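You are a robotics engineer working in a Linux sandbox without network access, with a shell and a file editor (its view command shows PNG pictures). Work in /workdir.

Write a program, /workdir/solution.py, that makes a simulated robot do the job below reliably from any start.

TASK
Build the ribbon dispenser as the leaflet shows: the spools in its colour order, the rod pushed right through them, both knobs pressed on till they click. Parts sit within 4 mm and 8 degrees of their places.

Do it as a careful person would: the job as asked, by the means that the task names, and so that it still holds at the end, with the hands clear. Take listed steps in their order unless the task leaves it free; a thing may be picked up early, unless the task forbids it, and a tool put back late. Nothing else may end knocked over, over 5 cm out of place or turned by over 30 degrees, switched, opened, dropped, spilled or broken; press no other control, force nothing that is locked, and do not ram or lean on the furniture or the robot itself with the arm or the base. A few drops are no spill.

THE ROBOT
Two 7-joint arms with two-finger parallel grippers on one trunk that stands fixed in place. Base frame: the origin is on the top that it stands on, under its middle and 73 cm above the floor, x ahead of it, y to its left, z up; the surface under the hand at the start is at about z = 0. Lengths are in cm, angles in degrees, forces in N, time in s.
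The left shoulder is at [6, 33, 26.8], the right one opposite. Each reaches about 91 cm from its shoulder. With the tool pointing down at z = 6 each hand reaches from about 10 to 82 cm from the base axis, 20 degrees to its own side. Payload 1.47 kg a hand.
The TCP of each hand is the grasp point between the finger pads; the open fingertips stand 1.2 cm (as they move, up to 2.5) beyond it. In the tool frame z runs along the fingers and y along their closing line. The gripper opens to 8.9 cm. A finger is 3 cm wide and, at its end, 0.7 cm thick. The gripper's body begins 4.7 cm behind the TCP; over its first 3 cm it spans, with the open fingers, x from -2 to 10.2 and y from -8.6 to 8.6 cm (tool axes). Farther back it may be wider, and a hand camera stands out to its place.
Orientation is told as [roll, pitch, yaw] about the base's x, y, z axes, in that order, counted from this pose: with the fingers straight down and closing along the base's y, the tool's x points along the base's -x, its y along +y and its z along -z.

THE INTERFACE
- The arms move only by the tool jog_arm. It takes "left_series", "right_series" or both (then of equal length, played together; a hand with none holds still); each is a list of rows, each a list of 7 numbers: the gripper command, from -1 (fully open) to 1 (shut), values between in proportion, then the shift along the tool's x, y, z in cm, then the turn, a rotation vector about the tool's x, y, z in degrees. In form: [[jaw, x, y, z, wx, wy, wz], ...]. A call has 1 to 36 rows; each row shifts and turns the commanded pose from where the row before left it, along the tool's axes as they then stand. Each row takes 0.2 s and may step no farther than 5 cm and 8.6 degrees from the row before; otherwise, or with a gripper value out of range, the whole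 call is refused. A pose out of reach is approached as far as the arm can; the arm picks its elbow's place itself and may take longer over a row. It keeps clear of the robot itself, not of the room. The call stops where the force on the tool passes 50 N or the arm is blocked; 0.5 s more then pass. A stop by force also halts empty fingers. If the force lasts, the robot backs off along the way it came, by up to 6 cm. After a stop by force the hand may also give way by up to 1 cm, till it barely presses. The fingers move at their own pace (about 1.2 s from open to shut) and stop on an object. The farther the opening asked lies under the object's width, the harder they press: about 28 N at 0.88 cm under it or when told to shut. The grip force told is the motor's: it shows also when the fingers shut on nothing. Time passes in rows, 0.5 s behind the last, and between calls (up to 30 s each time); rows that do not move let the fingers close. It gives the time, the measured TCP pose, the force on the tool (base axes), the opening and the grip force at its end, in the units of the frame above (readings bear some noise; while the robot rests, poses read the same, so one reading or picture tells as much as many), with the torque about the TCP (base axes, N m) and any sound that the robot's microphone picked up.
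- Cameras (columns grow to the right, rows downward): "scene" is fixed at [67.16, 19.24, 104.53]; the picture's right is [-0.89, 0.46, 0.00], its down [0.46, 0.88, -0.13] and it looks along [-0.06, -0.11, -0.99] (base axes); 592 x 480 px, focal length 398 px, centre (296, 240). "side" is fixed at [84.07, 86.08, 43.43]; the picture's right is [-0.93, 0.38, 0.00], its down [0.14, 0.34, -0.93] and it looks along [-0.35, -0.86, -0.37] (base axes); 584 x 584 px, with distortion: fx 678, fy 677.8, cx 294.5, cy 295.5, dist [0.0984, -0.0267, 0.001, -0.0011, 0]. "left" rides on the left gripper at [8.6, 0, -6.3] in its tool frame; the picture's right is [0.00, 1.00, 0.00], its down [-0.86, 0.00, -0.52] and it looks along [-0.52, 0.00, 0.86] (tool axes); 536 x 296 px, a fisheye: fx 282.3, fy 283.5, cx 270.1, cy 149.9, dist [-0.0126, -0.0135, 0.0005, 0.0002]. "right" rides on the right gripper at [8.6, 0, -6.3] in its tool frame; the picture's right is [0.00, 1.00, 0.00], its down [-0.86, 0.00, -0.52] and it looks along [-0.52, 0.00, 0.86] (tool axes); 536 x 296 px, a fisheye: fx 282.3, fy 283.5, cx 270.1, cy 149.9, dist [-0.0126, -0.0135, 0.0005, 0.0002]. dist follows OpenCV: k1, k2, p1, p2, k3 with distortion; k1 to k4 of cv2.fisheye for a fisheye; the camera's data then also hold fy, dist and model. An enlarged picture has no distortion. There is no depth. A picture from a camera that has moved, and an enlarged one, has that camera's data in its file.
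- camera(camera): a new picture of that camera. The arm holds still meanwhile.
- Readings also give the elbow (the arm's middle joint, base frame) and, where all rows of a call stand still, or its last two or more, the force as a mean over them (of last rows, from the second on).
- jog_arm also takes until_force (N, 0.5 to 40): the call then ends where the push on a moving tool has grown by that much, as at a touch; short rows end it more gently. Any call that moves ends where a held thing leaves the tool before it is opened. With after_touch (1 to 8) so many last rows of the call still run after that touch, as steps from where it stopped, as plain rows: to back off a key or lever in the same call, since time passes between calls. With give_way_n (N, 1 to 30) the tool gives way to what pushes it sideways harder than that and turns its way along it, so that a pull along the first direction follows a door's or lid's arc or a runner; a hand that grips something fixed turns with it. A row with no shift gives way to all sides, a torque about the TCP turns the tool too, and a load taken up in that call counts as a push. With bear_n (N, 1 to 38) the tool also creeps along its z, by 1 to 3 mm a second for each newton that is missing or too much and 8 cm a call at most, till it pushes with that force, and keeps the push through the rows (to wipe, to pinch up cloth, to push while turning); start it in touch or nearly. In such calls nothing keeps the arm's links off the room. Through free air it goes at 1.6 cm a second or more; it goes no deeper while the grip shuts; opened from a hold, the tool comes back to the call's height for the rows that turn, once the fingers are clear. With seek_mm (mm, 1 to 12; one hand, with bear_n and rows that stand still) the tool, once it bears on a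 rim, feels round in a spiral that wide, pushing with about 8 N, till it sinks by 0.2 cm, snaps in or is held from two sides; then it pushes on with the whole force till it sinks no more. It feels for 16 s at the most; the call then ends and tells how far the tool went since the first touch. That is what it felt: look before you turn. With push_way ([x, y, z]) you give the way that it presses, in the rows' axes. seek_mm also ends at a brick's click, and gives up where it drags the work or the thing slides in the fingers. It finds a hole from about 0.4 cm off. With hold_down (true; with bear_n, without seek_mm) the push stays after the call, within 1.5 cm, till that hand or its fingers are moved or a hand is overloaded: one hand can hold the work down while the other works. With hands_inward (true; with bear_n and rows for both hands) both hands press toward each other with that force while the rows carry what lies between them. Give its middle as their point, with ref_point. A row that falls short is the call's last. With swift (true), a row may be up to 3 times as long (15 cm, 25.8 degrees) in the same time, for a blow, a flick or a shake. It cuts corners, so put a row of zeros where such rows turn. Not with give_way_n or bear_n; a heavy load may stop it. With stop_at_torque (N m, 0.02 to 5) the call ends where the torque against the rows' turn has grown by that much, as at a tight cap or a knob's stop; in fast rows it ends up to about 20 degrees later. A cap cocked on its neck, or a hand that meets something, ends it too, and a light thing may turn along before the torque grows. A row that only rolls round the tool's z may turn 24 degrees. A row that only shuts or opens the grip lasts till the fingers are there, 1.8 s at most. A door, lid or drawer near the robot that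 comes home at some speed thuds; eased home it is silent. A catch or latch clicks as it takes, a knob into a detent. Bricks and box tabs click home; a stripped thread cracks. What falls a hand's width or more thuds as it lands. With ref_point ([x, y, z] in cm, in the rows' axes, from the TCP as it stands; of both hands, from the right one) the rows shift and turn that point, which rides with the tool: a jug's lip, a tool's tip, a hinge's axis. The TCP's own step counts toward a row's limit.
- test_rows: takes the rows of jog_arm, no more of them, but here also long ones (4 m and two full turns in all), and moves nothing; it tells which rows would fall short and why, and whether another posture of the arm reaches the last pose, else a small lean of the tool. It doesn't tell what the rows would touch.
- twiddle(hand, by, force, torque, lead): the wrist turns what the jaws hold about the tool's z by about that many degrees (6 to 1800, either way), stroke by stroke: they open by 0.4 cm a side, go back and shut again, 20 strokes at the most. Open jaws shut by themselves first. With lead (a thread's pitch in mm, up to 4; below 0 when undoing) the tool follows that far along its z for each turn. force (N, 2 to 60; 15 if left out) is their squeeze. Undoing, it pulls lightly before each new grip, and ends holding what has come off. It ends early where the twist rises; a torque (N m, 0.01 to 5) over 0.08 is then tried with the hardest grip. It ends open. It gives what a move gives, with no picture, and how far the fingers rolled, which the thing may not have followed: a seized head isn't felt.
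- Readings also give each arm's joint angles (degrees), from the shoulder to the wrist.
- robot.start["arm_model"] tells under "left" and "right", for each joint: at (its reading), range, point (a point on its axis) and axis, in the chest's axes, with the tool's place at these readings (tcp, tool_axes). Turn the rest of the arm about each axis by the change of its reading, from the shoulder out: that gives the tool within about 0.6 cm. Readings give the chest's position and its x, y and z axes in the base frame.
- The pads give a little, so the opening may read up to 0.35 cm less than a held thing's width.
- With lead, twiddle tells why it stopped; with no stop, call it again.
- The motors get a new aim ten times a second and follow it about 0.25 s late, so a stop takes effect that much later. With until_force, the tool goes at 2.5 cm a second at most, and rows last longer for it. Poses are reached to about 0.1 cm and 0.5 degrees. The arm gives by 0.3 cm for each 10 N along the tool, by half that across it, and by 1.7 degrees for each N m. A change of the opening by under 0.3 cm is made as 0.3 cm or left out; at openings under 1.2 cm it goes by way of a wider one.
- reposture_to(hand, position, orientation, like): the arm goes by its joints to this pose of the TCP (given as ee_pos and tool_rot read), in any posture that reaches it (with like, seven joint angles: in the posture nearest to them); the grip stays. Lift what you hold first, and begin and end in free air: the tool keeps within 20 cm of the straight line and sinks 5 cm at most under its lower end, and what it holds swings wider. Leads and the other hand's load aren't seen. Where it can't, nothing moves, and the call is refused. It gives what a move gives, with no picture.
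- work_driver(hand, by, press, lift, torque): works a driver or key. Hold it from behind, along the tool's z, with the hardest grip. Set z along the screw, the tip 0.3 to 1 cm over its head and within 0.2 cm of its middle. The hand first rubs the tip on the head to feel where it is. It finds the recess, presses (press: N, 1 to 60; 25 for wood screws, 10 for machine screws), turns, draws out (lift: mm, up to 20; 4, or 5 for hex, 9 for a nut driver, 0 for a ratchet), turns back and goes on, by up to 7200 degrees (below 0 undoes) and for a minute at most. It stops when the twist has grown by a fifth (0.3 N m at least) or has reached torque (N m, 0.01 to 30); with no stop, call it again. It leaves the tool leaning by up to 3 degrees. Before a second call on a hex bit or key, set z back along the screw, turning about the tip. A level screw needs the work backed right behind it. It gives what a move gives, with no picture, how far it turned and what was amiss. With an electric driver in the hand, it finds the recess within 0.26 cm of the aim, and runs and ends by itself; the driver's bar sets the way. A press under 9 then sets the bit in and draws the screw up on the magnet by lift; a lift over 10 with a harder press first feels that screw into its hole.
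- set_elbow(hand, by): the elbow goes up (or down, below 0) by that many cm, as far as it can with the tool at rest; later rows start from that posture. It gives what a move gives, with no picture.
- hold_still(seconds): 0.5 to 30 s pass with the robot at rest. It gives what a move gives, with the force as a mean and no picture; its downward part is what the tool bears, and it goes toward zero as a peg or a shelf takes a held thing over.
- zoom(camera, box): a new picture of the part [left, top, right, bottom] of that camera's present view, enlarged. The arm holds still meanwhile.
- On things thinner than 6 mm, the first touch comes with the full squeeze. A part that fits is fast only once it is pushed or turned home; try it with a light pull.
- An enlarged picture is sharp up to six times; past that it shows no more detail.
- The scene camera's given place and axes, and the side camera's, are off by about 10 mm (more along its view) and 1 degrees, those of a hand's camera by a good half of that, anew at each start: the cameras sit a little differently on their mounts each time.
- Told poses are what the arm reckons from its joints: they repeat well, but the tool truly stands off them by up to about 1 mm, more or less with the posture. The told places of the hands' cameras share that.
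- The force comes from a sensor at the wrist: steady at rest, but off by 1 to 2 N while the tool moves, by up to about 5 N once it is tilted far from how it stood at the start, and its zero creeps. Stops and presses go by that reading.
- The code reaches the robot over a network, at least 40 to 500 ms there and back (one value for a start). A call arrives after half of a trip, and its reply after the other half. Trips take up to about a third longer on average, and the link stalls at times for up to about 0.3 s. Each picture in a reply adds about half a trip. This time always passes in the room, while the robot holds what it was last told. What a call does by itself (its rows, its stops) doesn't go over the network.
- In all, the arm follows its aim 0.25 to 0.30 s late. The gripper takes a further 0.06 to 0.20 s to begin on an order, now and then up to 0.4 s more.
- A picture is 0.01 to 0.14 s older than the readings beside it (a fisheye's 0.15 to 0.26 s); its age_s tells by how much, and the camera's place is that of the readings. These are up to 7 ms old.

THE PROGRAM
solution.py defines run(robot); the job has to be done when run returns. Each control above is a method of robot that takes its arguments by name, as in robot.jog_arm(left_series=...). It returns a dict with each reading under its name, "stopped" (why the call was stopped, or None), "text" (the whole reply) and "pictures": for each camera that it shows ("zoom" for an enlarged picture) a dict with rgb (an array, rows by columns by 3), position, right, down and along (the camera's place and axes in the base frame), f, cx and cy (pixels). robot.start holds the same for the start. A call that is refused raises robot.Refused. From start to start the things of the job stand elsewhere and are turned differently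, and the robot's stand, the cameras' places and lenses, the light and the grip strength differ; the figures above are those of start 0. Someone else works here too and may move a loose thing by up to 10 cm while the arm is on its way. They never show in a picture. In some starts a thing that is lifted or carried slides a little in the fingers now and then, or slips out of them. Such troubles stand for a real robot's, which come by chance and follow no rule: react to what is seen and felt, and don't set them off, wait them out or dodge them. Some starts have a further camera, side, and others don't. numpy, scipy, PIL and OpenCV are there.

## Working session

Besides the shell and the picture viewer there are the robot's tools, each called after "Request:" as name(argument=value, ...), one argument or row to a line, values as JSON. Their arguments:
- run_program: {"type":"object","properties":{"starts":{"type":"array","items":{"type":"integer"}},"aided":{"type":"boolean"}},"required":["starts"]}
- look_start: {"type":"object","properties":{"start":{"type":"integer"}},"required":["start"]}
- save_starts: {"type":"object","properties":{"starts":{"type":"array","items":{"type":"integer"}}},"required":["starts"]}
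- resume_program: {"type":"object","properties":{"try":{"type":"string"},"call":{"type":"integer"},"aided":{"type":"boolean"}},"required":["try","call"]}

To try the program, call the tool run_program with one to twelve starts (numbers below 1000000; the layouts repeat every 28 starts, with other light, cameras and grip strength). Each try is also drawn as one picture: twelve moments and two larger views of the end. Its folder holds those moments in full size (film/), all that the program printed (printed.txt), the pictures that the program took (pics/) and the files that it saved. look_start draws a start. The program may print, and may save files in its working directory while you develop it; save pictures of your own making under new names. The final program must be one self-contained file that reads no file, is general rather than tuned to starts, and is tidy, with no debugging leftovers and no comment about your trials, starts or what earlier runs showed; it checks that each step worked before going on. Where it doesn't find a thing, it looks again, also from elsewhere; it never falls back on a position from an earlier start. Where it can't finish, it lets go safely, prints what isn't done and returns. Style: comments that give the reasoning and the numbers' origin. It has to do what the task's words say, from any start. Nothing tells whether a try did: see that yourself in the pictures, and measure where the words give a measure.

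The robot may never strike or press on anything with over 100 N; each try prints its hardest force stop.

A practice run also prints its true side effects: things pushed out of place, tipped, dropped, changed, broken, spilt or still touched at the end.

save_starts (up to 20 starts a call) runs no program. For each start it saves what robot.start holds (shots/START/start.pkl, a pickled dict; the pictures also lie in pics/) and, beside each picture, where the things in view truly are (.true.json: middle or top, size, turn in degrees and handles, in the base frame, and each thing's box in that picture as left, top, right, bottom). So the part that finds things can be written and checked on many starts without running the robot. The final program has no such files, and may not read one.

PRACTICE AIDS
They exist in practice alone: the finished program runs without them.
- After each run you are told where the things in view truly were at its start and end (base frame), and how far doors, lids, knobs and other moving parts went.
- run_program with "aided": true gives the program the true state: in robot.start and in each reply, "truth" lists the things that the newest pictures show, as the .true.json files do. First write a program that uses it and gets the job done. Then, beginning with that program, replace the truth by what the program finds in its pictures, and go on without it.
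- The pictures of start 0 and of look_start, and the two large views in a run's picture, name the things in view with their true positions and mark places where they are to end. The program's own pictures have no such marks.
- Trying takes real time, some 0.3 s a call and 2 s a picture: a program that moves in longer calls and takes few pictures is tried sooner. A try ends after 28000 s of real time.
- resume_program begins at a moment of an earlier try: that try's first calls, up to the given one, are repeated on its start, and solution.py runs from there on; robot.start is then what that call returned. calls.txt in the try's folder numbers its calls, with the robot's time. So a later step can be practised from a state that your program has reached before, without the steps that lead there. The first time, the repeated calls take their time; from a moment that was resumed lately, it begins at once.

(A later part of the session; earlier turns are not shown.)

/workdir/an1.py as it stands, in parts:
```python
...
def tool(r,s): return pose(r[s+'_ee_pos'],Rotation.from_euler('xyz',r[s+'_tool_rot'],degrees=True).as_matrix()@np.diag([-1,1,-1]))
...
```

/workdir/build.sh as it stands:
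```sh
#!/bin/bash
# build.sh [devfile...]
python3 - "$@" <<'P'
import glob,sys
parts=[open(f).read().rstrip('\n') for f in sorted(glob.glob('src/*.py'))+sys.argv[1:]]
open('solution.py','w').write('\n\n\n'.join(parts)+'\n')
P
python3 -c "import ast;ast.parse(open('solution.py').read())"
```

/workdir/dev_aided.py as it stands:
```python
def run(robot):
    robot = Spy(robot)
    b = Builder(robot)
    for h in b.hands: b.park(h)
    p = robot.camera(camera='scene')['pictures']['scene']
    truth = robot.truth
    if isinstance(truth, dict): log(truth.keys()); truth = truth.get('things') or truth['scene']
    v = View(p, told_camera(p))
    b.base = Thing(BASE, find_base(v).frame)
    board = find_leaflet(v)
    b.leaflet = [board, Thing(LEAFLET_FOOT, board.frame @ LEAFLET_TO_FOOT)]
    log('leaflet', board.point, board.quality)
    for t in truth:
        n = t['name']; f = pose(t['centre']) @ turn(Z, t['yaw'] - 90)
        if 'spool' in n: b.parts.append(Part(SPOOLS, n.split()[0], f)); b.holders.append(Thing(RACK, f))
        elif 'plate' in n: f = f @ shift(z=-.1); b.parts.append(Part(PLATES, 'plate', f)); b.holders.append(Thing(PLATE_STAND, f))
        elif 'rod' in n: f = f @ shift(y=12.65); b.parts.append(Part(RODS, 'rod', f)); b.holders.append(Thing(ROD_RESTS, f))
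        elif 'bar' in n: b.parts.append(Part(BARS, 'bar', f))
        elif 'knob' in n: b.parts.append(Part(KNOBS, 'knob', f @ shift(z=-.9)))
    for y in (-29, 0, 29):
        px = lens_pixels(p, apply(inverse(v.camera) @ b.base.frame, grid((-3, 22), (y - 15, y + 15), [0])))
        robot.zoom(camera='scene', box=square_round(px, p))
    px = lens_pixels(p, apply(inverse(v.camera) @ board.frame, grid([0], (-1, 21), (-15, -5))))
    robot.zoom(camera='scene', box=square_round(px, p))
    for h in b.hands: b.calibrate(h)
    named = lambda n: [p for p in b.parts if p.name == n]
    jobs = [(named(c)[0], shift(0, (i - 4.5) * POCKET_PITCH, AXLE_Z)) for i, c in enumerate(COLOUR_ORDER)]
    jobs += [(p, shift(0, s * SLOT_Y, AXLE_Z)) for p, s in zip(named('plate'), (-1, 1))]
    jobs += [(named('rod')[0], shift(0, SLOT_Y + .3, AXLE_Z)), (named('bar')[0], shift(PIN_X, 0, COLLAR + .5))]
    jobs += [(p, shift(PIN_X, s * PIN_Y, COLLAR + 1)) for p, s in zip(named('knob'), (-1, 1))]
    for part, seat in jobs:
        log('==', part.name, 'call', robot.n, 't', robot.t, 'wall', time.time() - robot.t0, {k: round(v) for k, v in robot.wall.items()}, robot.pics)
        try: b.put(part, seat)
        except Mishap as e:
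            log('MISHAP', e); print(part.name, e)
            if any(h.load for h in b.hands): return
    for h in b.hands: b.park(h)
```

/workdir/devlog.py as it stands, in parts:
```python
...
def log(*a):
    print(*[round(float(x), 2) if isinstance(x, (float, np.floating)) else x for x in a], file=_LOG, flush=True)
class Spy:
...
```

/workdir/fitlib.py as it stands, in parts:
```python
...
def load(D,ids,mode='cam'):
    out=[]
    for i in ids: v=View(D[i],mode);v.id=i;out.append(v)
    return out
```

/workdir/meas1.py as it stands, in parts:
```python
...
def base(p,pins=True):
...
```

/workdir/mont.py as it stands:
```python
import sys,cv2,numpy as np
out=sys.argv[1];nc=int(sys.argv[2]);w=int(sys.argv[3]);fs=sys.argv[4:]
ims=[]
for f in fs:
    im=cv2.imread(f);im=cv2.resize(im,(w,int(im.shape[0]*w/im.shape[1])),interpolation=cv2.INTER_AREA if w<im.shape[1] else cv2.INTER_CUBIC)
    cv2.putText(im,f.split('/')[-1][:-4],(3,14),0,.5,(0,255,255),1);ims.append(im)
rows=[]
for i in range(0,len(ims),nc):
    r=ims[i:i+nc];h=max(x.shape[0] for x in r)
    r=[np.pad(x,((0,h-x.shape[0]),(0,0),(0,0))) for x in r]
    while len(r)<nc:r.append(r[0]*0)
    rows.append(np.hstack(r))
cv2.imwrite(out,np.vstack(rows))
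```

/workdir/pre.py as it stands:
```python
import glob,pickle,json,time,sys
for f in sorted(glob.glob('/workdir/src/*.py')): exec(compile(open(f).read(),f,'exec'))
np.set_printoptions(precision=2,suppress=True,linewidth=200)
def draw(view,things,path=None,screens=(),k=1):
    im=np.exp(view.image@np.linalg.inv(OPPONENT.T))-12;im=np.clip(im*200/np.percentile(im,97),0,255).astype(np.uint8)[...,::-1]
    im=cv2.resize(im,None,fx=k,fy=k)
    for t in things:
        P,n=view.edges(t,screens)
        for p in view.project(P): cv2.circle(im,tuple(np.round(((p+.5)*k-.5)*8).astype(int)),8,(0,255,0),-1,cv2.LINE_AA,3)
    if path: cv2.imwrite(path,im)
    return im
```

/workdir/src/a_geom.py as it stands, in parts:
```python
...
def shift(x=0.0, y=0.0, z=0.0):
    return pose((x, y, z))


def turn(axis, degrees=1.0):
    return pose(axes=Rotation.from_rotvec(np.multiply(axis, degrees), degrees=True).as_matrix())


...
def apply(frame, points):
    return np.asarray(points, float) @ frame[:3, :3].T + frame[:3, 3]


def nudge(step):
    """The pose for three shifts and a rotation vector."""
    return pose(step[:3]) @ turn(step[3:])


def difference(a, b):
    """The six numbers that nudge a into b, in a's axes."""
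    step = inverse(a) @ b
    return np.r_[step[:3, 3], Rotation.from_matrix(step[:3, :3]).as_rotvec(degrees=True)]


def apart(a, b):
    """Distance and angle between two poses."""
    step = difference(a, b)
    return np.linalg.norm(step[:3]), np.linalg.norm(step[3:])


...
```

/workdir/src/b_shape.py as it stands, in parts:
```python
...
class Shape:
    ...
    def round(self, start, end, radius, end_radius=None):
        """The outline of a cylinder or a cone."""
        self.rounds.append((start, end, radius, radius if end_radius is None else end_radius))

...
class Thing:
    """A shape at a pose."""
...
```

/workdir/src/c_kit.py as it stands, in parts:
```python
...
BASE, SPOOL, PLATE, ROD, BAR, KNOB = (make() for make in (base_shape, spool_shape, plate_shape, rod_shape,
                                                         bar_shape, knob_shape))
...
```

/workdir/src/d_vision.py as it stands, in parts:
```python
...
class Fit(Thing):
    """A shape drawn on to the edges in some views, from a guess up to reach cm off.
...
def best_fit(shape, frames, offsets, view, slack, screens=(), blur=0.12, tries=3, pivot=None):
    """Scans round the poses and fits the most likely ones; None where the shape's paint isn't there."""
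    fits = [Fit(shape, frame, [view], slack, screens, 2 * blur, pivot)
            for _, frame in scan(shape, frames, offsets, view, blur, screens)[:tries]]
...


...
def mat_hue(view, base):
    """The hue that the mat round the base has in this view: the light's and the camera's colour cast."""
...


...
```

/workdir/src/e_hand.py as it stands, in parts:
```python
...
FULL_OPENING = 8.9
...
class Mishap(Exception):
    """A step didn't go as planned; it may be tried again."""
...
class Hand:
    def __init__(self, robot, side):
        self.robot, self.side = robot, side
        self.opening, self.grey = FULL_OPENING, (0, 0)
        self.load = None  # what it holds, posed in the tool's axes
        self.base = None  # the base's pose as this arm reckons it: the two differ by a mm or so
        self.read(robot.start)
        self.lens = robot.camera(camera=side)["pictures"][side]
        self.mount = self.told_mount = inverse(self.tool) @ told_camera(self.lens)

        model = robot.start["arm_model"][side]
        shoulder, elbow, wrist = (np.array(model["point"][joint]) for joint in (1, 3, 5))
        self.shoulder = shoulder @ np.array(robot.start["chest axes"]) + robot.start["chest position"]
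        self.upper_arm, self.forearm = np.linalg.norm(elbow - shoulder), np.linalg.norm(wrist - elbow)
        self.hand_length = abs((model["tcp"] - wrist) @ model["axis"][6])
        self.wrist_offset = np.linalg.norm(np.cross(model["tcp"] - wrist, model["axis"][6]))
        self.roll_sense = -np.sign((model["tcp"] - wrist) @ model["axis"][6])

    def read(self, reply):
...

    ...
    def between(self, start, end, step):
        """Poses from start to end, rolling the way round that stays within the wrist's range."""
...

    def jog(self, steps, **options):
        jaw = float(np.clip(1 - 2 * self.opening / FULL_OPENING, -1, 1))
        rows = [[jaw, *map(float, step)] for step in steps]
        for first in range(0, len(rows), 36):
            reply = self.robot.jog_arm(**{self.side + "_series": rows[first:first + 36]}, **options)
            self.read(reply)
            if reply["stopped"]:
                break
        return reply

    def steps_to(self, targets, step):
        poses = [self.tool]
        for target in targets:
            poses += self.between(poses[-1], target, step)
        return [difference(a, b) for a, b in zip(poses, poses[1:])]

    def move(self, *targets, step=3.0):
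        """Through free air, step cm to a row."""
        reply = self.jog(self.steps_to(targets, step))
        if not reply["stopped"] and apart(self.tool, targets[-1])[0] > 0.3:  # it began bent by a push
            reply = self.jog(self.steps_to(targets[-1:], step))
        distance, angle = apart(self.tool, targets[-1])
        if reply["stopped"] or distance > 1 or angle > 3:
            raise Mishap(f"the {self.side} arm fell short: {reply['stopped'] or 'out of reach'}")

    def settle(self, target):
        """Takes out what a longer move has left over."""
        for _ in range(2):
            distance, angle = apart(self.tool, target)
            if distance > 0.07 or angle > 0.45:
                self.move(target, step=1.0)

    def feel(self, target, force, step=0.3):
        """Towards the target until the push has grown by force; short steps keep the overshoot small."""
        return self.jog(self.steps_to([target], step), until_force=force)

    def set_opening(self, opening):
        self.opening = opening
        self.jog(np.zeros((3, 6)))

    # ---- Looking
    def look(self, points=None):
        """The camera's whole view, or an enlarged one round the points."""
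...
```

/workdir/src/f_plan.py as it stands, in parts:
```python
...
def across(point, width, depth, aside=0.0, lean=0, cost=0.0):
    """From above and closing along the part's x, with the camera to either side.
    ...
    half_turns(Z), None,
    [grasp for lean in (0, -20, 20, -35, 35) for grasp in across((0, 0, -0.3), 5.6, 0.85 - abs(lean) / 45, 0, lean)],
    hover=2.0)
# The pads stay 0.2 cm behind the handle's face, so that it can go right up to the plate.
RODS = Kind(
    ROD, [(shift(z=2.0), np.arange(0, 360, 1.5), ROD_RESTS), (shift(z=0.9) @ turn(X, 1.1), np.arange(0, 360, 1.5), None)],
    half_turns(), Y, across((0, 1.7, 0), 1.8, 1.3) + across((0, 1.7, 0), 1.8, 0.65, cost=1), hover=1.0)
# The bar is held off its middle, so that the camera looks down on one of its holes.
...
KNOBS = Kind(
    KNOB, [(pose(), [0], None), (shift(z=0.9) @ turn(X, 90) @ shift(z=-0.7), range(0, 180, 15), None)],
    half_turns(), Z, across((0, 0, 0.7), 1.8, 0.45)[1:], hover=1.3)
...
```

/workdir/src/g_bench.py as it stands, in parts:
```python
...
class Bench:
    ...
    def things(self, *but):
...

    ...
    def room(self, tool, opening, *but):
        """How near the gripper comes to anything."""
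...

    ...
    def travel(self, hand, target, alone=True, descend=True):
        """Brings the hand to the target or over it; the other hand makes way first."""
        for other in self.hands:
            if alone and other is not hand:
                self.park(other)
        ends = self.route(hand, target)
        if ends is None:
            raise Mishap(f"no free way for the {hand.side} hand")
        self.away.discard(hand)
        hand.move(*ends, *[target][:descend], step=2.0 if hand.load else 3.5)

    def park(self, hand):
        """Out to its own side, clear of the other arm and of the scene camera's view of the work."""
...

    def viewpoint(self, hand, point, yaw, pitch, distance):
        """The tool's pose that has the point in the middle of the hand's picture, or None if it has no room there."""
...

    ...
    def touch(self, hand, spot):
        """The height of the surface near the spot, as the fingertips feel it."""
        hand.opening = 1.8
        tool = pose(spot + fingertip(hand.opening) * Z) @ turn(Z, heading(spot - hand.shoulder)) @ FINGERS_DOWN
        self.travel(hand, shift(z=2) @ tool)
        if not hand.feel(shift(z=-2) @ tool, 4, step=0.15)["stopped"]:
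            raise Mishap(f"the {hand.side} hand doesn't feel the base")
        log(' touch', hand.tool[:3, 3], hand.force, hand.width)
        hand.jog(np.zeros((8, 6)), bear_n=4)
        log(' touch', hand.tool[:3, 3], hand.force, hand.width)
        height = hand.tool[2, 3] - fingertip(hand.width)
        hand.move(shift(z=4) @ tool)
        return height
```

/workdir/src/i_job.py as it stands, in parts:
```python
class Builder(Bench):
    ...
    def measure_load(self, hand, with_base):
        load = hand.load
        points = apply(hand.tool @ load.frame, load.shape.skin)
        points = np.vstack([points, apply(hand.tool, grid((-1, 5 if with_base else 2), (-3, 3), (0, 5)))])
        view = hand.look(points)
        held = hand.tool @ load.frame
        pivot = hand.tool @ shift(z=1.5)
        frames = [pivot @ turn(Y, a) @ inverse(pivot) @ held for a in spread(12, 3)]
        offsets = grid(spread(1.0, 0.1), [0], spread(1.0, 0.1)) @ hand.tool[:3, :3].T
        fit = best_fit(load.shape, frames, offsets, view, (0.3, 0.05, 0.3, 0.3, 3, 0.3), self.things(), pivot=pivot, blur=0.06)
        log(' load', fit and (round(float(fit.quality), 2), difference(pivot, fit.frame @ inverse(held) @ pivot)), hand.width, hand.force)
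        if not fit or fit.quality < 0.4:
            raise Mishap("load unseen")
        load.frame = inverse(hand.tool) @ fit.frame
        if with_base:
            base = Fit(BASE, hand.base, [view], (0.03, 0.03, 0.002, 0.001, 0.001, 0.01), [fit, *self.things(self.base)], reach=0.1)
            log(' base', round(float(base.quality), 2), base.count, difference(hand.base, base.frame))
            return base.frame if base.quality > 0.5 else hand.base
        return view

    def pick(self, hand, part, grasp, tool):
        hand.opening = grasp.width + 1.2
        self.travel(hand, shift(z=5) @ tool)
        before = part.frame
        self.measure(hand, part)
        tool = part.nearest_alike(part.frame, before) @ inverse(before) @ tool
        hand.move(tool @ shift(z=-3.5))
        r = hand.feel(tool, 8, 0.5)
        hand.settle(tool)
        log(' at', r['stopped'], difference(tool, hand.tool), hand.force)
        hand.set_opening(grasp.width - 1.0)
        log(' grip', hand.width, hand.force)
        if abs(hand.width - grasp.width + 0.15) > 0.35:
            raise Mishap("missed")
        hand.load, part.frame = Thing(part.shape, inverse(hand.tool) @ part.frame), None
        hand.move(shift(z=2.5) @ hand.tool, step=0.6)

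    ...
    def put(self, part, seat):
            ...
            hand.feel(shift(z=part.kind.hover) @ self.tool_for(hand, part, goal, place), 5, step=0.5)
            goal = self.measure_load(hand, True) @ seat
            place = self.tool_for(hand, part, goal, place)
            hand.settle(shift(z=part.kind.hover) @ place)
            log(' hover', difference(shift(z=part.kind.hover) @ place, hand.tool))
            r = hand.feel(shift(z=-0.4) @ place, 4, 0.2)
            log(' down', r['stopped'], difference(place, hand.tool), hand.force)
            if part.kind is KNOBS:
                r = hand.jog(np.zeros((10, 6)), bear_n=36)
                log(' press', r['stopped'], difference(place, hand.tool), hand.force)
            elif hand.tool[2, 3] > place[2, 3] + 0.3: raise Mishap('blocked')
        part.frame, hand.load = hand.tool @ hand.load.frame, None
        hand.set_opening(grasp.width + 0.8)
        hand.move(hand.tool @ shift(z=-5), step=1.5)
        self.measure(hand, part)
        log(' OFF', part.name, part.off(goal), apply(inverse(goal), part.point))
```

```bash
cd /workdir && python3 - <<'E'
s=open('src/e_hand.py').read()
a=s.index("    def jog(self, steps, **options):"); b=s.index("    def set_opening(self")
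s=s[:a]+'''    def jog(self, steps, **options):
        jaw = float(np.clip(1 - 2 * self.opening / FULL_OPENING, -1, 1))
        rows = [[jaw, *map(float, step)] for step in steps]
        for first in range(0, len(rows), 36):
            reply = self.robot.jog_arm(**{self.side + "_series": rows[first:first + 36]}, **options)
            self.read(reply)
            if reply["stopped"]:
                break
        # Rows count from the commanded pose, round which the tool scatters by 0.4 mm. So that pose is reckoned
        # from the rows and only drawn towards the reading, unless a stop has set it anew.
        self.aim = functools.reduce(np.matmul, map(nudge, steps), self.aim)
        distance, angle = apart(self.aim, self.tool)
        share = 1 if reply["stopped"] or distance > 0.25 or angle > 1 else 0.35
        self.aim = self.aim @ nudge(share * difference(self.aim, self.tool))
        return reply

    def steps_to(self, targets, step):
        poses = [self.aim]
        for target in targets:
            poses += self.between(poses[-1], target, step)
        return [difference(a, b) for a, b in zip(poses, poses[1:])]

    def move(self, *targets, step=3.0):
        """Through free air, step cm to a row."""
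        reply = self.jog(self.steps_to(targets, step))
        if not reply["stopped"] and apart(self.tool, targets[-1])[0] > 0.25:  # it began bent by a push
            reply = self.jog(self.steps_to(targets[-1:], step))
        distance, angle = apart(self.tool, targets[-1])
        if reply["stopped"] or distance > 1 or angle > 3:
            raise Mishap(f"the {self.side} arm fell short: {reply['stopped'] or 'out of reach'}")

    def feel(self, target, force, step=0.3):
        """Towards the target until the push has grown by force; short steps keep the overshoot small."""
        return self.jog(self.steps_to([target], step), until_force=force)

    def press(self, way, force, **options):
        """Pushes with the force along a direction of the room."""
        return self.jog(np.zeros((5, 6)), bear_n=force, push_way=[float(v) for v in way @ self.tool[:3, :3]], **options)

'''+s[b:]
s=s.replace("        self.read(robot.start)\n","        self.read(robot.start)\n        self.aim = self.tool\n")
open('src/e_hand.py','w').write(s)
s=open('src/f_plan.py').read()
s=s.replace("""    [grasp for lean in (0, -20, 20, -35, 35) for grasp in across((0, 0, -0.3), 5.6, 0.85 - abs(lean) / 45, 0, lean)],
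    hover=2.0)""","""    [grasp for sign in (-1, 1) for lean in (0, 20, 35)
     for grasp in across((0, 0, -0.3), 5.6, 0.85 - lean / 60, sign * 0.6, -sign * lean)], hover=2.0)""")
open('src/f_plan.py','w').write(s)
s=open('src/g_bench.py').read()
s=s.replace("""        log(' touch', hand.tool[:3, 3], hand.force, hand.width)
        hand.jog(np.zeros((8, 6)), bear_n=4)
        log(' touch', hand.tool[:3, 3], hand.force, hand.width)
""","")
open('src/g_bench.py','w').write(s)
s=open('src/i_job.py').read()
s=s.replace("        hand.settle(tool)\n","").replace("hand.settle(","hand.move(")
s=s.replace("""            elif hand.tool[2, 3] > place[2, 3] + 0.3: raise Mishap('blocked')
""","""            elif hand.tool[2, 3] > place[2, 3] + 0.25:
                r = hand.press(-Z, 10, seek_mm=3)
                log(' seek', r['stopped'], difference(place, hand.tool), hand.force)
                if hand.tool[2, 3] > place[2, 3] + 0.25: raise Mishap('blocked')
""")
s=s.replace("r = hand.jog(np.zeros((10, 6)), bear_n=36)","r = hand.press(-Z, 36, seek_mm=3)")
open('src/i_job.py','w').write(s)
s=open('devlog.py').read()
s=s.replace("    print(*[round(float(x), 2) if isinstance(x, (float, np.floating)) else x for x in a]","    print(*[round(float(x), 2) if isinstance(x, (float, np.floating)) else 'STOP' if 'changed by as much' in str(x) else str(x).replace('np.float64', '').replace('array', '') for x in a]")
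open('devlog.py','w').write(s)
import pickle,json
st=pickle.load(open('shots/4/start.pkl','rb'))
T=json.load(open('shots/4/pics/000_scene.true.json'))['things']
s=open('dev_aided.py').read()
a=s.index("    b = Builder"); b=s.index("    for t in truth:")
s=s[:a]+"""    robot.start = dict(robot.start, arm_model=%r)
    b = Builder(robot); truth = %r
    for h, v, z in zip(b.hands, ([0.04,0.16,-0.61,0.6,0.52,0.65,41.08,-2.05,-0.12], [0.01,0.55,-0.3,-0.28,-0.23,-0.45,41.06,-2.01,-0.02]), (3.4, 3.34)):
        h.mount = h.told_mount @ nudge(np.array(v[:6])); h.base = shift(v[6], v[7], z) @ turn(Z, v[8])
    b.base = Thing(BASE, h.base)
    for h in b.hands: b.park(h)
    for h in b.hands:
        b.travel(h, b.viewpoint(h, apply(h.base, (4, 0, 0)), 0, -10, 30)); h.grey = mat_hue(h.look(), h.base)
"""%(json.loads(json.dumps(st['arm_model'],default=lambda a:a.tolist())),[{k:t[k] for k in('name','centre','yaw')} for t in T])+s[b:]
a=s.index("    for y in (-29"); b=s.index("    named =")
s=s[:a]+s[b:]
s=s.replace("    for part, seat in jobs:\n","    for part, seat in jobs[:10]: part.frame = b.base.frame @ seat\n    for part, seat in jobs[10:]:\n")
open('dev_res.py','w').write(s)
E
./build.sh devlog.py dev_res.py
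```

```text
(no output)
```

Request:
resume_program(
  try="011_start4",
  call=245,
)

```text
start 4: the program ran to its end; ended at 632 s after 62 calls; force stops 0; side effects: rb bar is still touched; picture: runs/012_start4/film.png
truly, at the start (base frame, cm): dispenser end plate middle [44.0, -32.0, 4.7], turned 90.0 degrees; dispenser end plate middle [44.0, -26.0, 4.7], turned 90.0 degrees; red ribbon spool middle [57.2, -24.8, 4.0], turned 90.0 degrees; orange ribbon spool middle [57.3, 25.0, 4.0], turned 90.0 degrees; yellow ribbon spool middle [57.2, -33.2, 4.0], turned 90.0 degrees; green ribbon spool middle [57.3, 16.6, 4.0], turned 90.0 degrees; teal ribbon spool middle [57.2, -20.6, 4.0], turned 90.0 degrees; blue ribbon spool middle [57.3, 33.4, 4.0], turned 90.0 degrees; purple ribbon spool middle [57.2, -37.4, 4.0], turned 90.0 degrees; pink ribbon spool middle [57.3, 29.2, 4.0], turned 90.0 degrees; white ribbon spool middle [57.2, -29.0, 4.0], turned 90.0 degrees; black ribbon spool middle [57.3, 20.8, 4.0], turned 90.0 degrees; dispenser rod middle [53.9, -2.1, 3.1], turned 90.0 degrees; ribbon guide bar middle [60.0, -2.0, 1.6], turned 90.0 degrees; push-on knob middle [48.0, 20.0, 2.0], turned 90.0 degrees; push-on knob middle [48.0, 27.0, 2.0], turned 90.0 degrees
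truly, at the end (base frame, cm): dispenser end plate middle [41.0, -14.9, 4.9], turned 90.0 degrees; dispenser end plate middle [41.2, 10.7, 4.9], turned 90.0 degrees; red ribbon spool middle [41.0, -12.7, 4.8], turned 90.0 degrees; orange ribbon spool middle [41.1, -10.3, 4.8], turned 90.0 degrees; yellow ribbon spool middle [41.1, -8.0, 4.8], turned 90.0 degrees; green ribbon spool middle [41.1, -5.6, 4.8], turned 90.0 degrees; teal ribbon spool middle [40.9, -3.3, 4.8], turned 90.0 degrees; blue ribbon spool middle [41.0, -0.9, 4.8], turned 90.0 degrees; purple ribbon spool middle [41.0, 1.4, 4.8], turned 90.0 degrees; pink ribbon spool middle [41.0, 3.8, 4.8], turned 90.0 degrees; white ribbon spool middle [40.9, 6.1, 4.8], turned 90.0 degrees; black ribbon spool middle [41.2, 8.6, 4.8], turned 90.0 degrees; dispenser rod middle [53.9, -2.1, 3.1], turned 90.0 degrees; ribbon guide bar middle [46.2, -2.2, 4.1], turned 90.0 degrees; push-on knob middle [48.0, 20.0, 2.0], turned 90.0 degrees; push-on knob middle [48.0, 27.0, 2.0], turned 90.0 degrees
rod no grasp for the rod
bar blocked
```

```bash
cd /workdir && cut -c1-260 $(ls -d runs/* | tail -1)/log.txt
```

```text
== plate call 11 t 512.8 wall 23.67 {'camera': 4, 'jog_arm': 18, 'hold_still': 2} 4
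plan plate right 2.53 (([ 0., -0.,  0.]), (87.57391926698074)) (([ 0., -0.,  0.]), (61.77584002374971)) 60 2
measure plate (0.81, ([ 43.89, -31.95,   4.61]), ([-0.11,  0.05,  0.01,  0.02, -0.02,  0.01]))
 at None [-0.03  0.02  0.08  0.12 -0.02 -0.19] [ 0.2 -0.1  0.1]
 grip 5.61 [ 0.9 -0.1  0.4]
 load (0.79, ([-0.05, -0.08,  0.01, -0.02,  0.05,  0.  ])) 5.61 [ 0.5 -0.2  0. ]
 base 0.07 54 [-0.  0. -0.  0.  0. -0.]
 hover [ 0.05  0.04 -0.03  0.05  0.06 -0.02]
 down STOP [ 0.03 -0.02 -1.2   0.15 -0.04 -0.02] [-0.2 -0.3 -0.2]
   #25 jog_arm the right tool went since the first touch: [-0.16, -0.06, -1.24] / stopped in row 5 (right hand): it sank and bears again, or is held from two sides; the commanded pose is now the measured one
 seek stopped in row 5 (right hand): it sank and bears again, or is held from two sides; the commanded pose is now the measured one [ 0.01 -0.17  0.06 -0.05 -0.04  0.48] [0.5 0.  1.2]
measure plate (0.8, ([ 40.88, -14.78,   4.82]), ([-0.  ,  0.03,  0.04,  0.01, -0.  ,  0.06]))
 OFF plate ((0.1827142069302161), (0.42235740419670853)) [-0.18  0.03 -0.02]
== plate call 29 t 544.7 wall 96.53 {'camera': 4, 'jog_arm': 84, 'hold_still': 5, 'zoom': 3} 7
plan plate right 2.64 (([ 0., -0.,  0.]), (78.67557034003516)) (([ 0., -0.,  0.]), (38.279738540070326)) 80 2
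measure plate (0.76, ([ 43.86, -25.93,   4.62]), ([-0.14,  0.07,  0.02,  0.02, -0.01,  0.03]))
 at None [ 0.01  0.06 -0.01  0.01 -0.02 -0.17] [0.4 0.  0. ]
 grip 5.61 [2.2 0.  0.9]
 load (0.72, ([-0.01, -0.06,  0.02, -0.05,  0.86,  0.  ])) 5.61 [0.5 0.3 0.1]
 base 0.59 80 [-0.    0.03 -0.   -0.    0.    0.  ]
 hover [-0.06 -0.05  0.05  0.14 -0.02  0.05]
 down STOP [-0.01 -0.04 -1.18  0.14 -0.02  0.15] [-0.1  0.5 -0.3]
   #43 jog_arm the right tool went since the first touch: [-0.18, 0.05, -0.12]
 seek None [ 0.06 -0.13  0.16  0.3  -1.13 -1.44] [-0.1  1.6  7.9]
measure plate (0.78, ([40.95, 10.8 ,  4.91]), ([ 0.  , -0.05,  0.22,  0.15,  0.  , -0.39]))
 OFF plate ((0.1375275489017321), (1.4711904011526353)) [-0.12 -0.02  0.07]
== rod call 48 t 592.9 wall 262.24 {'camera': 4, 'jog_arm': 242, 'hold_still': 9, 'zoom': 6} 10
MISHAP no grasp for the rod
== bar call 48 t 592.9 wall 262.89 {'camera': 4, 'jog_arm': 242, 'hold_still': 9, 'zoom': 6} 10
plan bar right 3.45 (([ 0., -0.,  0.]), (57.41840871103466)) (([ 0., -0.,  0.]), (49.437277395387554)) 8 2
measure bar (0.97, ([59.87, -1.96,  1.65]), ([-0.13,  0.04,  0.05,  0.19, -0.  , -0.03]))
 at None [ 0.01 -0.01  0.05  0.1   0.11  0.27] [ 0.2 -0.2 -0.1]
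 grip 1.6 [ 0.3 -0.3 -0.1]
 load (0.6, ([ 0.05, -0.  , -1.18,  0.01, -5.33, -0.09])) 1.6 [ 0.2 -0.5 -0.3]
 base 0.77 54 [-0.01 -0.    0.    0.   -0.    0.  ]
 hover [-0.13  0.02  0.04 -0.   -0.34  0.01]
 down STOP [ 0.1  -0.06 -1.13  0.12 -0.54 -0.18] [-0.1 -0.3  0.8]
   #62 jog_arm the right tool went since the first touch: [-0.11, -0.24, -0.15]
 seek None [-0.14 -0.1  -0.98 -0.93  2.06 -0.56] [ 1.7  2.7 10.1]
MISHAP blocked
```

```bash
cd /workdir && ls runs/012_start4/pics | grep png; python3 mont.py v/m.png 3 450 $(ls runs/012_start4/pics/*zoom*.png | tail -6)
```

```text
289_zoom.png
290_left.png
291_right.png
297_left.png
301_right.png
305_zoom.png
313_zoom.png
320_zoom.png
324_zoom.png
332_zoom.png
341_zoom.png
344_zoom.png
352_zoom.png
```

View /workdir/v/m.png

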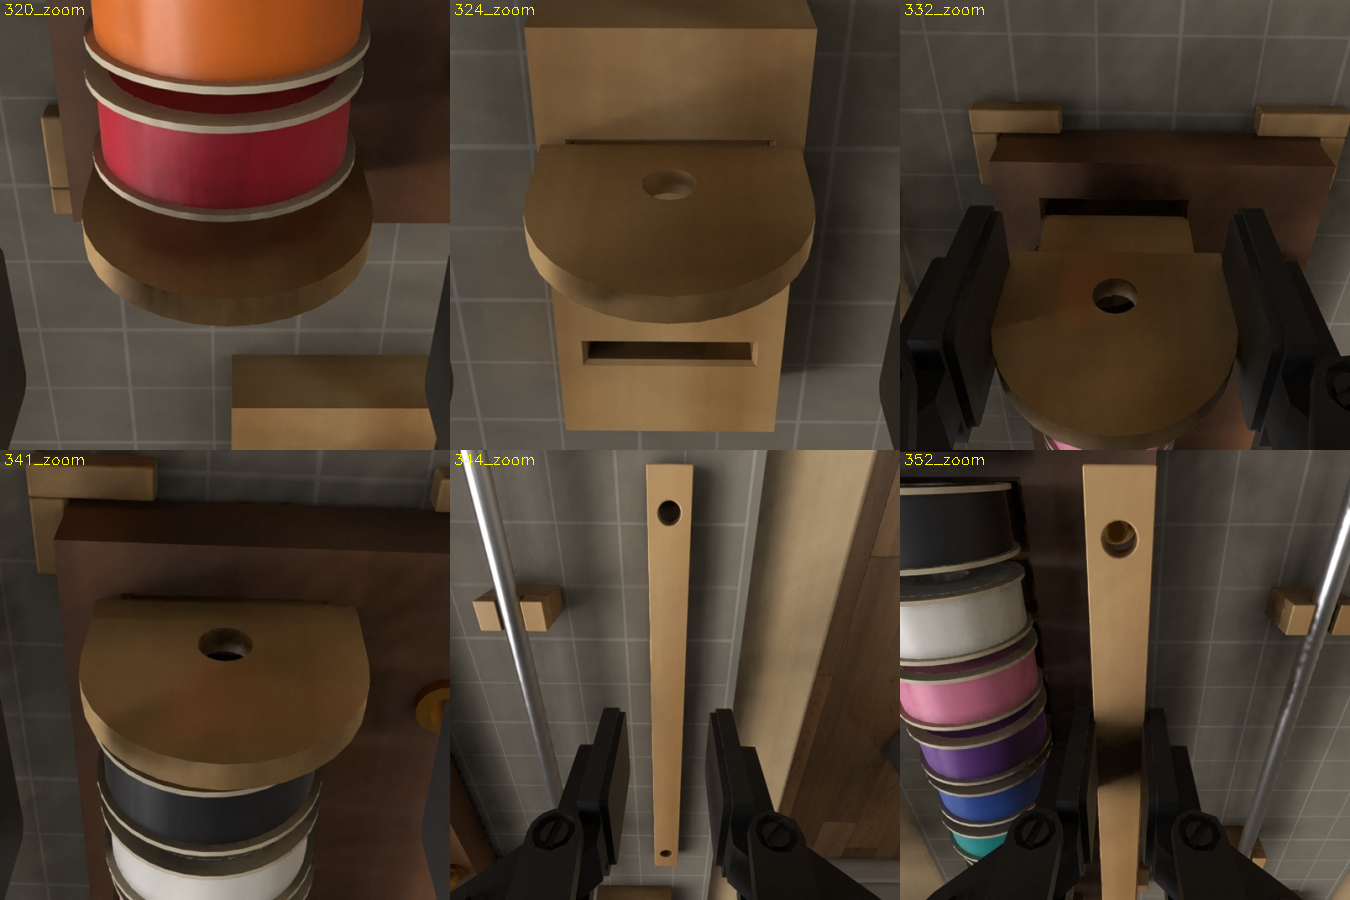

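```bash
cd /workdir && python3 - <<'E'
s=open('src/f_plan.py').read()
s=s.replace("across((0, 1.7, 0), 1.8, 1.3) + across((0, 1.7, 0), 1.8, 0.65, cost=1)","across((0, 1.9, 0), 1.8, 1.15) + across((0, 1.9, 0), 1.8, 0.65, cost=1)").replace("stay 0.2 cm behind","stay 0.4 cm behind")
open('src/f_plan.py','w').write(s)
s=open('src/i_job.py').read()
s=s.replace("""        fit = best_fit(load.shape, frames, offsets, view, (0.3, 0.05, 0.3, 0.3, 3, 0.3), self.things(), pivot=pivot, blur=0.06)
""","""        slack = (0.3, 0.08, 0.3, 0.3, 3, 0.3)
        fit = Fit(load.shape, held, [view], slack, self.things(), 0.15, pivot)
        if fit.quality < 0.7:
            fit = max(fit, best_fit(load.shape, frames, offsets, view, slack, self.things(), pivot=pivot, blur=0.08) or fit, key=lambda f: f.quality)
""")
s=s.replace("""                r = hand.press(-Z, 10, seek_mm=3)
""","""                r = hand.press(-Z, 10)
                log(' bear', r['stopped'], difference(place, hand.tool), hand.force)
            if part.kind is not KNOBS and hand.tool[2, 3] > place[2, 3] + 0.25:
                r = hand.press(-Z, 10, seek_mm=2)
""").replace("r = hand.press(-Z, 36, seek_mm=3)","r = hand.press(-Z, 36)")
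open('src/i_job.py','w').write(s)
s=open('dev_res.py').read()
a=s.index("    for h in b.hands:\n        b.travel"); b=s.index("    for t in truth:")
s=s[:a]+"""    for h in b.hands:
        b.travel(h, b.viewpoint(h, apply(h.base, (4, 0, 0)), 0, -10, 30)); h.grey = mat_hue(h.look(), h.base)
    b.hands[1].mount = shift(y=0.1) @ b.hands[1].mount
"""+s[b:]
open('dev_res.py','w').write(s)
E
./build.sh devlog.py dev_res.py
```

```text
(no output)
```

Request:
resume_program(
  try="011_start4",
  call=245,
)

```text
start 4: the program ran to its end; ended at 707 s after 106 calls; force stops 0; side effects: rb knob0 is still touched; picture: runs/013_start4/film.png
truly, at the start (base frame, cm): dispenser end plate middle [44.0, -32.0, 4.7], turned 90.0 degrees; dispenser end plate middle [44.0, -26.0, 4.7], turned 90.0 degrees; red ribbon spool middle [57.2, -24.8, 4.0], turned 90.0 degrees; orange ribbon spool middle [57.3, 25.0, 4.0], turned 90.0 degrees; yellow ribbon spool middle [57.2, -33.2, 4.0], turned 90.0 degrees; green ribbon spool middle [57.3, 16.6, 4.0], turned 90.0 degrees; teal ribbon spool middle [57.2, -20.6, 4.0], turned 90.0 degrees; blue ribbon spool middle [57.3, 33.4, 4.0], turned 90.0 degrees; purple ribbon spool middle [57.2, -37.4, 4.0], turned 90.0 degrees; pink ribbon spool middle [57.3, 29.2, 4.0], turned 90.0 degrees; white ribbon spool middle [57.2, -29.0, 4.0], turned 90.0 degrees; black ribbon spool middle [57.3, 20.8, 4.0], turned 90.0 degrees; dispenser rod middle [53.9, -2.1, 3.1], turned 90.0 degrees; ribbon guide bar middle [60.0, -2.0, 1.6], turned 90.0 degrees; push-on knob middle [48.0, 20.0, 2.0], turned 90.0 degrees; push-on knob middle [48.0, 27.0, 2.0], turned 90.0 degrees
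truly, at the end (base frame, cm): dispenser end plate middle [41.1, -14.9, 4.9], turned 90.0 degrees; dispenser end plate middle [41.2, 10.7, 4.9], turned 90.0 degrees; red ribbon spool middle [41.0, -12.7, 4.8], turned 90.0 degrees; orange ribbon spool middle [41.0, -10.3, 4.8], turned 90.0 degrees; yellow ribbon spool middle [41.1, -8.0, 4.8], turned 90.0 degrees; green ribbon spool middle [41.1, -5.6, 4.8], turned 90.0 degrees; teal ribbon spool middle [41.0, -3.3, 4.8], turned 90.0 degrees; blue ribbon spool middle [41.0, -0.9, 4.8], turned 90.0 degrees; purple ribbon spool middle [41.0, 1.4, 4.8], turned 90.0 degrees; pink ribbon spool middle [41.0, 3.9, 4.8], turned 90.0 degrees; white ribbon spool middle [41.0, 6.1, 4.8], turned 90.0 degrees; black ribbon spool middle [41.0, 8.5, 4.8], turned 90.0 degrees; dispenser rod middle [41.3, -1.5, 4.6], turned 90.0 degrees; ribbon guide bar middle [46.3, -2.0, 4.1], turned 90.0 degrees; push-on knob middle [46.5, -10.9, 7.7], turned 62.0 degrees; push-on knob middle [48.0, 27.0, 2.0], turned 90.0 degrees
rod the rod isn't where it was
knob the left arm fell short: out of reach
```

```bash
cd /workdir && cut -c1-260 $(ls -d runs/* | tail -1)/log.txt
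```

```text
== plate call 11 t 511.3 wall 20.66 {'camera': 3, 'jog_arm': 16, 'hold_still': 2} 4
plan plate right 2.53 (([ 0., -0.,  0.]), (87.57391926698074)) (([ 0., -0.,  0.]), (61.77584002374971)) 60 2
measure plate (0.81, ([ 43.94, -31.96,   4.6 ]), ([-0.06,  0.04, -0.  ,  0.03, -0.03, -0.02]))
 at None [ 0.   -0.03  0.05 -0.07  0.07  0.08] [ 0.4  0.  -0.1]
 grip 5.61 [2.2 0.2 0.8]
 load (0.79, ([-0.03, -0.05, -0.  , -0.01, -0.01,  0.02])) 5.61 [ 0.3 -0.1 -0.2]
 base 0.39 50 [-0.01  0.   -0.    0.    0.   -0.  ]
 hover [0.04 0.04 0.02 0.05 0.01 0.01]
 down STOP [ 0.05  0.03  0.04  0.05  0.01 -0.09] [0.4 0.  0.6]
measure plate (0.82, ([ 41.07, -14.73,   4.78]), ([-0.02,  0.02, -0.02,  0.02, -0.01, -0.05]))
 OFF plate ((0.09641196531993687), (0.0628332237180473)) [ 0.01  0.08 -0.06]
== plate call 28 t 541.5 wall 83.4 {'camera': 3, 'jog_arm': 72, 'hold_still': 5, 'zoom': 2} 7
plan plate right 2.64 (([ 0., -0.,  0.]), (78.67557034003516)) (([ 0., -0.,  0.]), (38.279738540070326)) 80 2
measure plate (0.77, ([ 43.94, -25.94,   4.65]), ([-0.06,  0.06,  0.05,  0.02, -0.02, -0.02]))
 at None [-0.02  0.02  0.07 -0.08  0.08  0.08] [0.3 0.1 0.1]
 grip 5.61 [0.5 0.  0.3]
 load (0.69, ([-0.01, -0.04,  0.05, -0.02,  0.61,  0.02])) 5.61 [ 0.1 -0.1  0. ]
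 base 0.21 68 [-0.  0. -0. -0.  0.  0.]
 hover [ 0.04  0.    0.    0.26 -0.17  0.01]
 down STOP [ 0.04  0.   -0.88  0.26 -0.07  0.01] [ 0.2  1.1 -0.6]
 bear None [0.08 0.03 0.05 0.06 0.03 0.11] [-2.9 -3.  11.2]
measure plate (0.81, ([41.09, 10.84,  4.84]), ([-0.  , -0.02,  0.05, -0.02, -0.04, -0.04]))
 OFF plate ((0.058167384070159846), (0.1535941003461126)) [ 0.03  0.05 -0.  ]
== rod call 47 t 573.6 wall 151.21 {'camera': 3, 'jog_arm': 134, 'hold_still': 8, 'zoom': 5} 10
plan rod left 1.99 (([ 0., -0.,  0.]), (-66.78986141041968)) (([ 0., -0.,  0.]), (-60.32105605625152)) 2036 2
measure rod (0.82, ([53.88, 10.65,  3.11]), ([-0.02,  0.1 ,  0.01,  0.01, -0.  , -0.18]))
 at None [-0.05 -0.06  0.06 -0.1  -0.19 -0.08] [0.1 1.2 0. ]
 grip 1.76 [0.2 1.2 0.1]
 load (0.78, ([ 0.01,  0.  ,  0.02, -0.  ,  0.03, -0.06])) 1.76 [ 0.4  1.3 -0.4]
 load (0.73, ([-0.  , -0.01, -0.  , -0.  , -0.  ,  0.03])) 1.76 [-0.1  1.3 -0.5]
   #61 jog_arm right hand out of reach, approached as far as the arm can: row 18 (row 18: the arm is stretched; short by 1.5 cm and 0.0 degrees)
 rod 0.75 [ 0.07  1.52 -0.16] [ 0.06  1.56 -0.42]
   #65 jog_arm right hand out of reach, approached as far as the arm can: row 3 (row 3: the arm is stretched; short by 1.9 cm and 0.0 degrees)
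 push None [ 0.03 -0.06  0.04  0.3  -0.14  0.06] [0.3 1.2 0. ]
 push None [ 0.17 -0.15 -0.06  0.2  -0.14  0.06] [ 0.5  1.2 -0.2]
 push None [ 0.02 -0.13 -0.07  0.2  -0.34  0.06] [0.1 4.8 0.5]
measure rod None
MISHAP the rod isn't where it was
== bar call 75 t 640.5 wall 282.54 {'camera': 3, 'jog_arm': 254, 'hold_still': 14, 'zoom': 9} 15
plan bar right 3.45 (([ 0., -0.,  0.]), (57.41840871103466)) (([ 0., -0.,  0.]), (49.437277395387554)) 8 2
   #77 jog_arm right hand out of reach, approached as far as the arm can: row 18 (row 18: the arm is stretched; short by 2.8 cm and 4.0 degrees)
measure bar (0.97, ([59.97, -1.96,  1.65]), ([-0.03,  0.04,  0.05,  0.16,  0.  , -0.02]))
 at None [-0.01  0.06  0.01 -0.1  -0.16  0.18] [ 0.2  0.  -0.1]
 grip 1.6 [0.1 0.  0. ]
 load (0.96, ([ 0.01, -0.01,  0.01,  0.  , -0.04,  0.18])) 1.6 [ 0.   0.  -0.2]
 base 0.59 100 [-0.   -0.01  0.    0.    0.    0.  ]
 hover [-0.03  0.02  0.04  0.    0.13 -0.32]
 down STOP [-0.01 -0.01 -1.83  0.    0.13 -0.32] [ 0.2  0.1 -0.4]
 bear None [ 0.07  0.03 -0.74  0.   -0.47 -0.32] [-0.9 -0.6  2.7]
   #92 jog_arm the right tool went since the first touch: [-0.12, -0.19, -0.77] / stopped in row 5 (right hand): it sank and bears again, or is held from two sides; the commanded pose is now the measured one
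 seek stopped in row 5 (right hand): it sank and bears again, or is held from two sides; the commanded pose is now the measured one [-0.13 -0.1   0.14 -0.4   5.93  0.11] [-0.2 -0.4 -0.1]
measure bar (0.87, ([46.29, -1.95,  4.04]), ([ 0.05, -0.  ,  0.39, -0.02,  0.03,  0.25]))
 OFF bar ((0.13305740746041167), (5.921848979073523)) [-0.04  0.07 -0.1 ]
== knob call 96 t 682.5 wall 380.34 {'camera': 3, 'jog_arm': 346, 'hold_still': 17, 'zoom': 11} 18
plan knob left 1.57 (([ 0., -0.,  0.]), (47.18609122238536)) (([ 0., -0.,  0.]), (48.43080075948089)) 861 2
measure knob (0.89, ([48.03, 19.92,  1.11]), ([ 0.03, -0.08,  0.01, -0.02, -0.  ,  0.  ]))
 at None [-0.03 -0.01  0.02 -0.08 -0.19  0.1 ] [0.4 0.9 0.4]
 grip 1.76 [0.4 1.  0.4]
   #105 jog_arm left hand out of reach, approached as far as the arm can: row 19 (row 19: joint 1 at its end (1 is at the shoulder); short by 1.7 cm and 2.0 degrees)
   #106 jog_arm left hand out of reach, approached as far as the arm can: row 1 (row 1: joint 1 at its end (1 is at the shoulder); short by 1.7 cm and 2.0 degrees)
MISHAP the left arm fell short: out of reach
```

```bash
cd /workdir && cat > an2.py <<'E'
exec(open('pre.py').read())
def calls(d):
    f=open(d+'/calls.pkl','rb');C=[]
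    while 1:
        try:C.append(pickle.load(f))
        except EOFError:return C
if __name__=='__main__':
  for d in sys.argv[1:]:
    for s in ('left','right'):
        for n,name,k,r in calls(d):
            if s+'_series' in k and len(k[s+'_series'])>15 and (n<100 or n>230 or '013' in d): print(n,s,np.round(r[s+'_ee_pos']),np.round(r[s+'_joint angles']),np.round(r[s+'_elbow']))
E
python3 an2.py runs/011_start4 runs/013_start4; python3 -c "
import pickle,numpy as np
m=pickle.load(open('shots/4/start.pkl','rb'))['arm_model']
for k,v in m['left'].items(): print(k,np.round(v,2).tolist())"
```

```text
3 left [34. 49. 38.] [-12. -30. -13. 119.  -6.  90. -23.] [-4. 32. 55.]
10 left [45.  1. 21.] [ 13.   1.  26. 122.  -1.  47.   1.] [11. 30. 56.]
23 left [44. -7. 13.] [ 40.  22.   8. 105.  -4.  53.  72.] [18. 22. 52.]
30 left [46.  1.  6.] [ 26.  22.  13. 118.  -7.  40.   5.] [20. 25. 52.]
33 left [34. 49. 38.] [ -2. -31. -20. 118. -10.  91. -19.] [-5. 34. 54.]
76 left [57. 25. 10.] [ 17.  18. -10. 115.   4.  47. -84.] [20. 30. 53.]
83 left [ 41. -10.  13.] [ 49.  22.   2. 106.  -2.  52. -38.] [16. 21. 52.]
94 left [34. 49. 38.] [ 12. -34. -28. 118. -15.  93. -12.] [-6. 38. 54.]
246 left [34. 49. 38.] [ 68. -68. -43. 113. -45. 118.  23.] [-0. 58. 42.]
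4 right [ 34. -49.  38.] [  1. -32. -21. 119. -11.  92. -17.] [ -5. -35.  54.]
34 right [44.  6. 21.] [ 27.   8.  19. 113.  -4.  49.   3.] [ 13. -27.  55.]
46 right [43. -7. 13.] [ 36.   4.  -1. 130.  -0.  46. -68.] [ 12. -29.  56.]
53 right [45.  1.  6.] [ 47.  23.  -6. 117.   4.  40.  -2.] [ 18. -21.  52.]
75 right [ 34. -49.  38.] [ -2. -31. -20. 119. -10.  91. -19.] [ -5. -34.  54.]
96 right [ 57. -33.  10.] [ 15.  18. -15. 117.   6.  46. -94.] [ 20. -31.  53.]
247 right [ 44. -32.  11.] [ 84. -35. -81. 142. -44.  54. -55.] [  9. -50.  51.]
3 left [34. 49. 38.] [ 68. -68. -42. 114. -45. 118.  23.] [-0. 58. 42.]
5 left [48. -2. 23.] [104.  22. -70. 107.  17.  58.  29.] [ 8. 20. 53.]
8 left [34. 49. 38.] [ 69. -69. -42. 113. -46. 120.  24.] [ 0. 58. 41.]
49 left [54. 13.  9.] [138. -70. -92. 109. -72.  82. -24.] [30. 48. 37.]
58 left [41. 42.  6.] [ 75. -80. -85. 143. -80.  85. -52.] [ 4. 62. 32.]
69 left [41. 21.  6.] [110. -75. -86. 142. -78.  81. -19.] [20. 58. 35.]
71 left [41. 13.  6.] [126. -73. -88. 135. -77.  80. -10.] [27. 52. 35.]
76 left [34. 49. 38.] [ 72. -71. -41. 113. -47. 122.  27.] [ 1. 59. 40.]
98 left [48. 20.  9.] [ 120.  -35. -100.  131.  -46.   52.   80.] [19. 46. 50.]
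105 left [ 46. -11.  10.] [176. -76. -92.  89. -76.  89.  86.] [35. 30. 34.]
9 right [49. -2. 23.] [ 50.   6. -12. 112.  -6.  55.  41.] [ 12. -28.  56.]
12 right [ 44. -31.  11.] [ 48.  -8. -46. 145.  -9.  40. -81.] [  8. -36.  56.]
36 right [41. 12. 14.] [ 67.  25. -18. 101.   9.  56. -44.] [ 14. -18.  51.]
48 right [ 34. -49.  38.] [ 33. -43. -38. 117. -25.  98.  -1.] [ -6. -45.  51.]
61 right [46.  5. 38.] [ 41.  46. -13.  24.  22. 125.  41.] [ 25. -18.  44.]
65 right [48. 13. 25.] [ 43.  60.  -8.  22.  21. 113.  44.] [ 27. -15.  37.]
66 right [ 34. -49.  38.] [ 32. -43. -38. 118. -25.  98.  -1.] [ -7. -45.  51.]
77 right [59. -1. 38.] [ 37.  48. -28.  21.  23. 112. -59.] [ 27. -20.  43.]
97 right [ 34. -49.  38.] [ 30. -42. -37. 118. -24.  97.  -3.] [ -7. -44.  52.]
at [38.22, -20.25, -15.39, 122.28, -5.36, 77.25, -155.19]
range [[-175.0, 175.0], [-116.0, 118.0], [-175.0, 175.0], [-3.0, 181.0], [-175.0, 175.0], [-95.0, 178.0], [-175.0, 175.0]]
point [[6.0, 33.0, 0.0], [6.0, 33.0, 0.0], [-1.97, 39.27, 27.49], [2.63, 37.43, 29.24], [34.77, 23.3, 29.27], [34.77, 23.3, 29.27], [41.68, 20.08, 19.58]]
axis [[0.0, 0.0, -1.0], [0.62, 0.79, 0.0], [0.27, -0.21, -0.94], [0.4, 0.91, -0.09], [-0.88, 0.41, 0.22], [0.42, 0.91, -0.0], [-0.0, 0.0, 1.0]]Traceback (most recent call last):
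  File "<string>", line 4, in <module>
    for k,v in m['left'].items(): print(k,np.round(v,2).tolist())
                                          ~~~~~~~~^^^^^
    return _wrapfunc(a, 'round', decimals=decimals, out=out)
    return _wrapit(obj, method, *args, **kwds)
    result = getattr(arr, method)(*args, **kwds)
numpy._core._exceptions._UFuncOutputCastingError: Cannot cast ufunc 'multiply' output from dtype('float64') to dtype('bool') with casting rule 'same_kind'
```

```bash
cd /workdir
ls runs/011_start4/pics | head -24; python3 mont.py v/m.png 4 400 $(ls runs/011_start4/pics/*zoom*.png | head -4) $(ls runs/011_start2/pics/*zoom*.png | head -4); cat $(ls runs/011_start4/pics/*zoom.json | head -1)
```

```text
000_left.json
000_left.png
000_right.json
000_right.png
000_scene.json
000_scene.png
000_side.json
000_side.png
001_left.json
001_left.png
002_right.json
002_right.png
007_scene.json
007_scene.png
008_zoom.json
008_zoom.png
009_zoom.json
009_zoom.png
010_zoom.json
010_zoom.png
011_zoom.json
011_zoom.png
016_left.json
016_left.png
{"position": [75.93, -28.59, 96.67], "right": [0.8414, 0.5404, 0.0], "down": [0.5049, -0.7861, -0.3566], "along": [-0.1927, 0.3, -0.9343], "f": 1083.9, "cx": 574.2, "cy": -43.6, "age_s": 0.104}
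```

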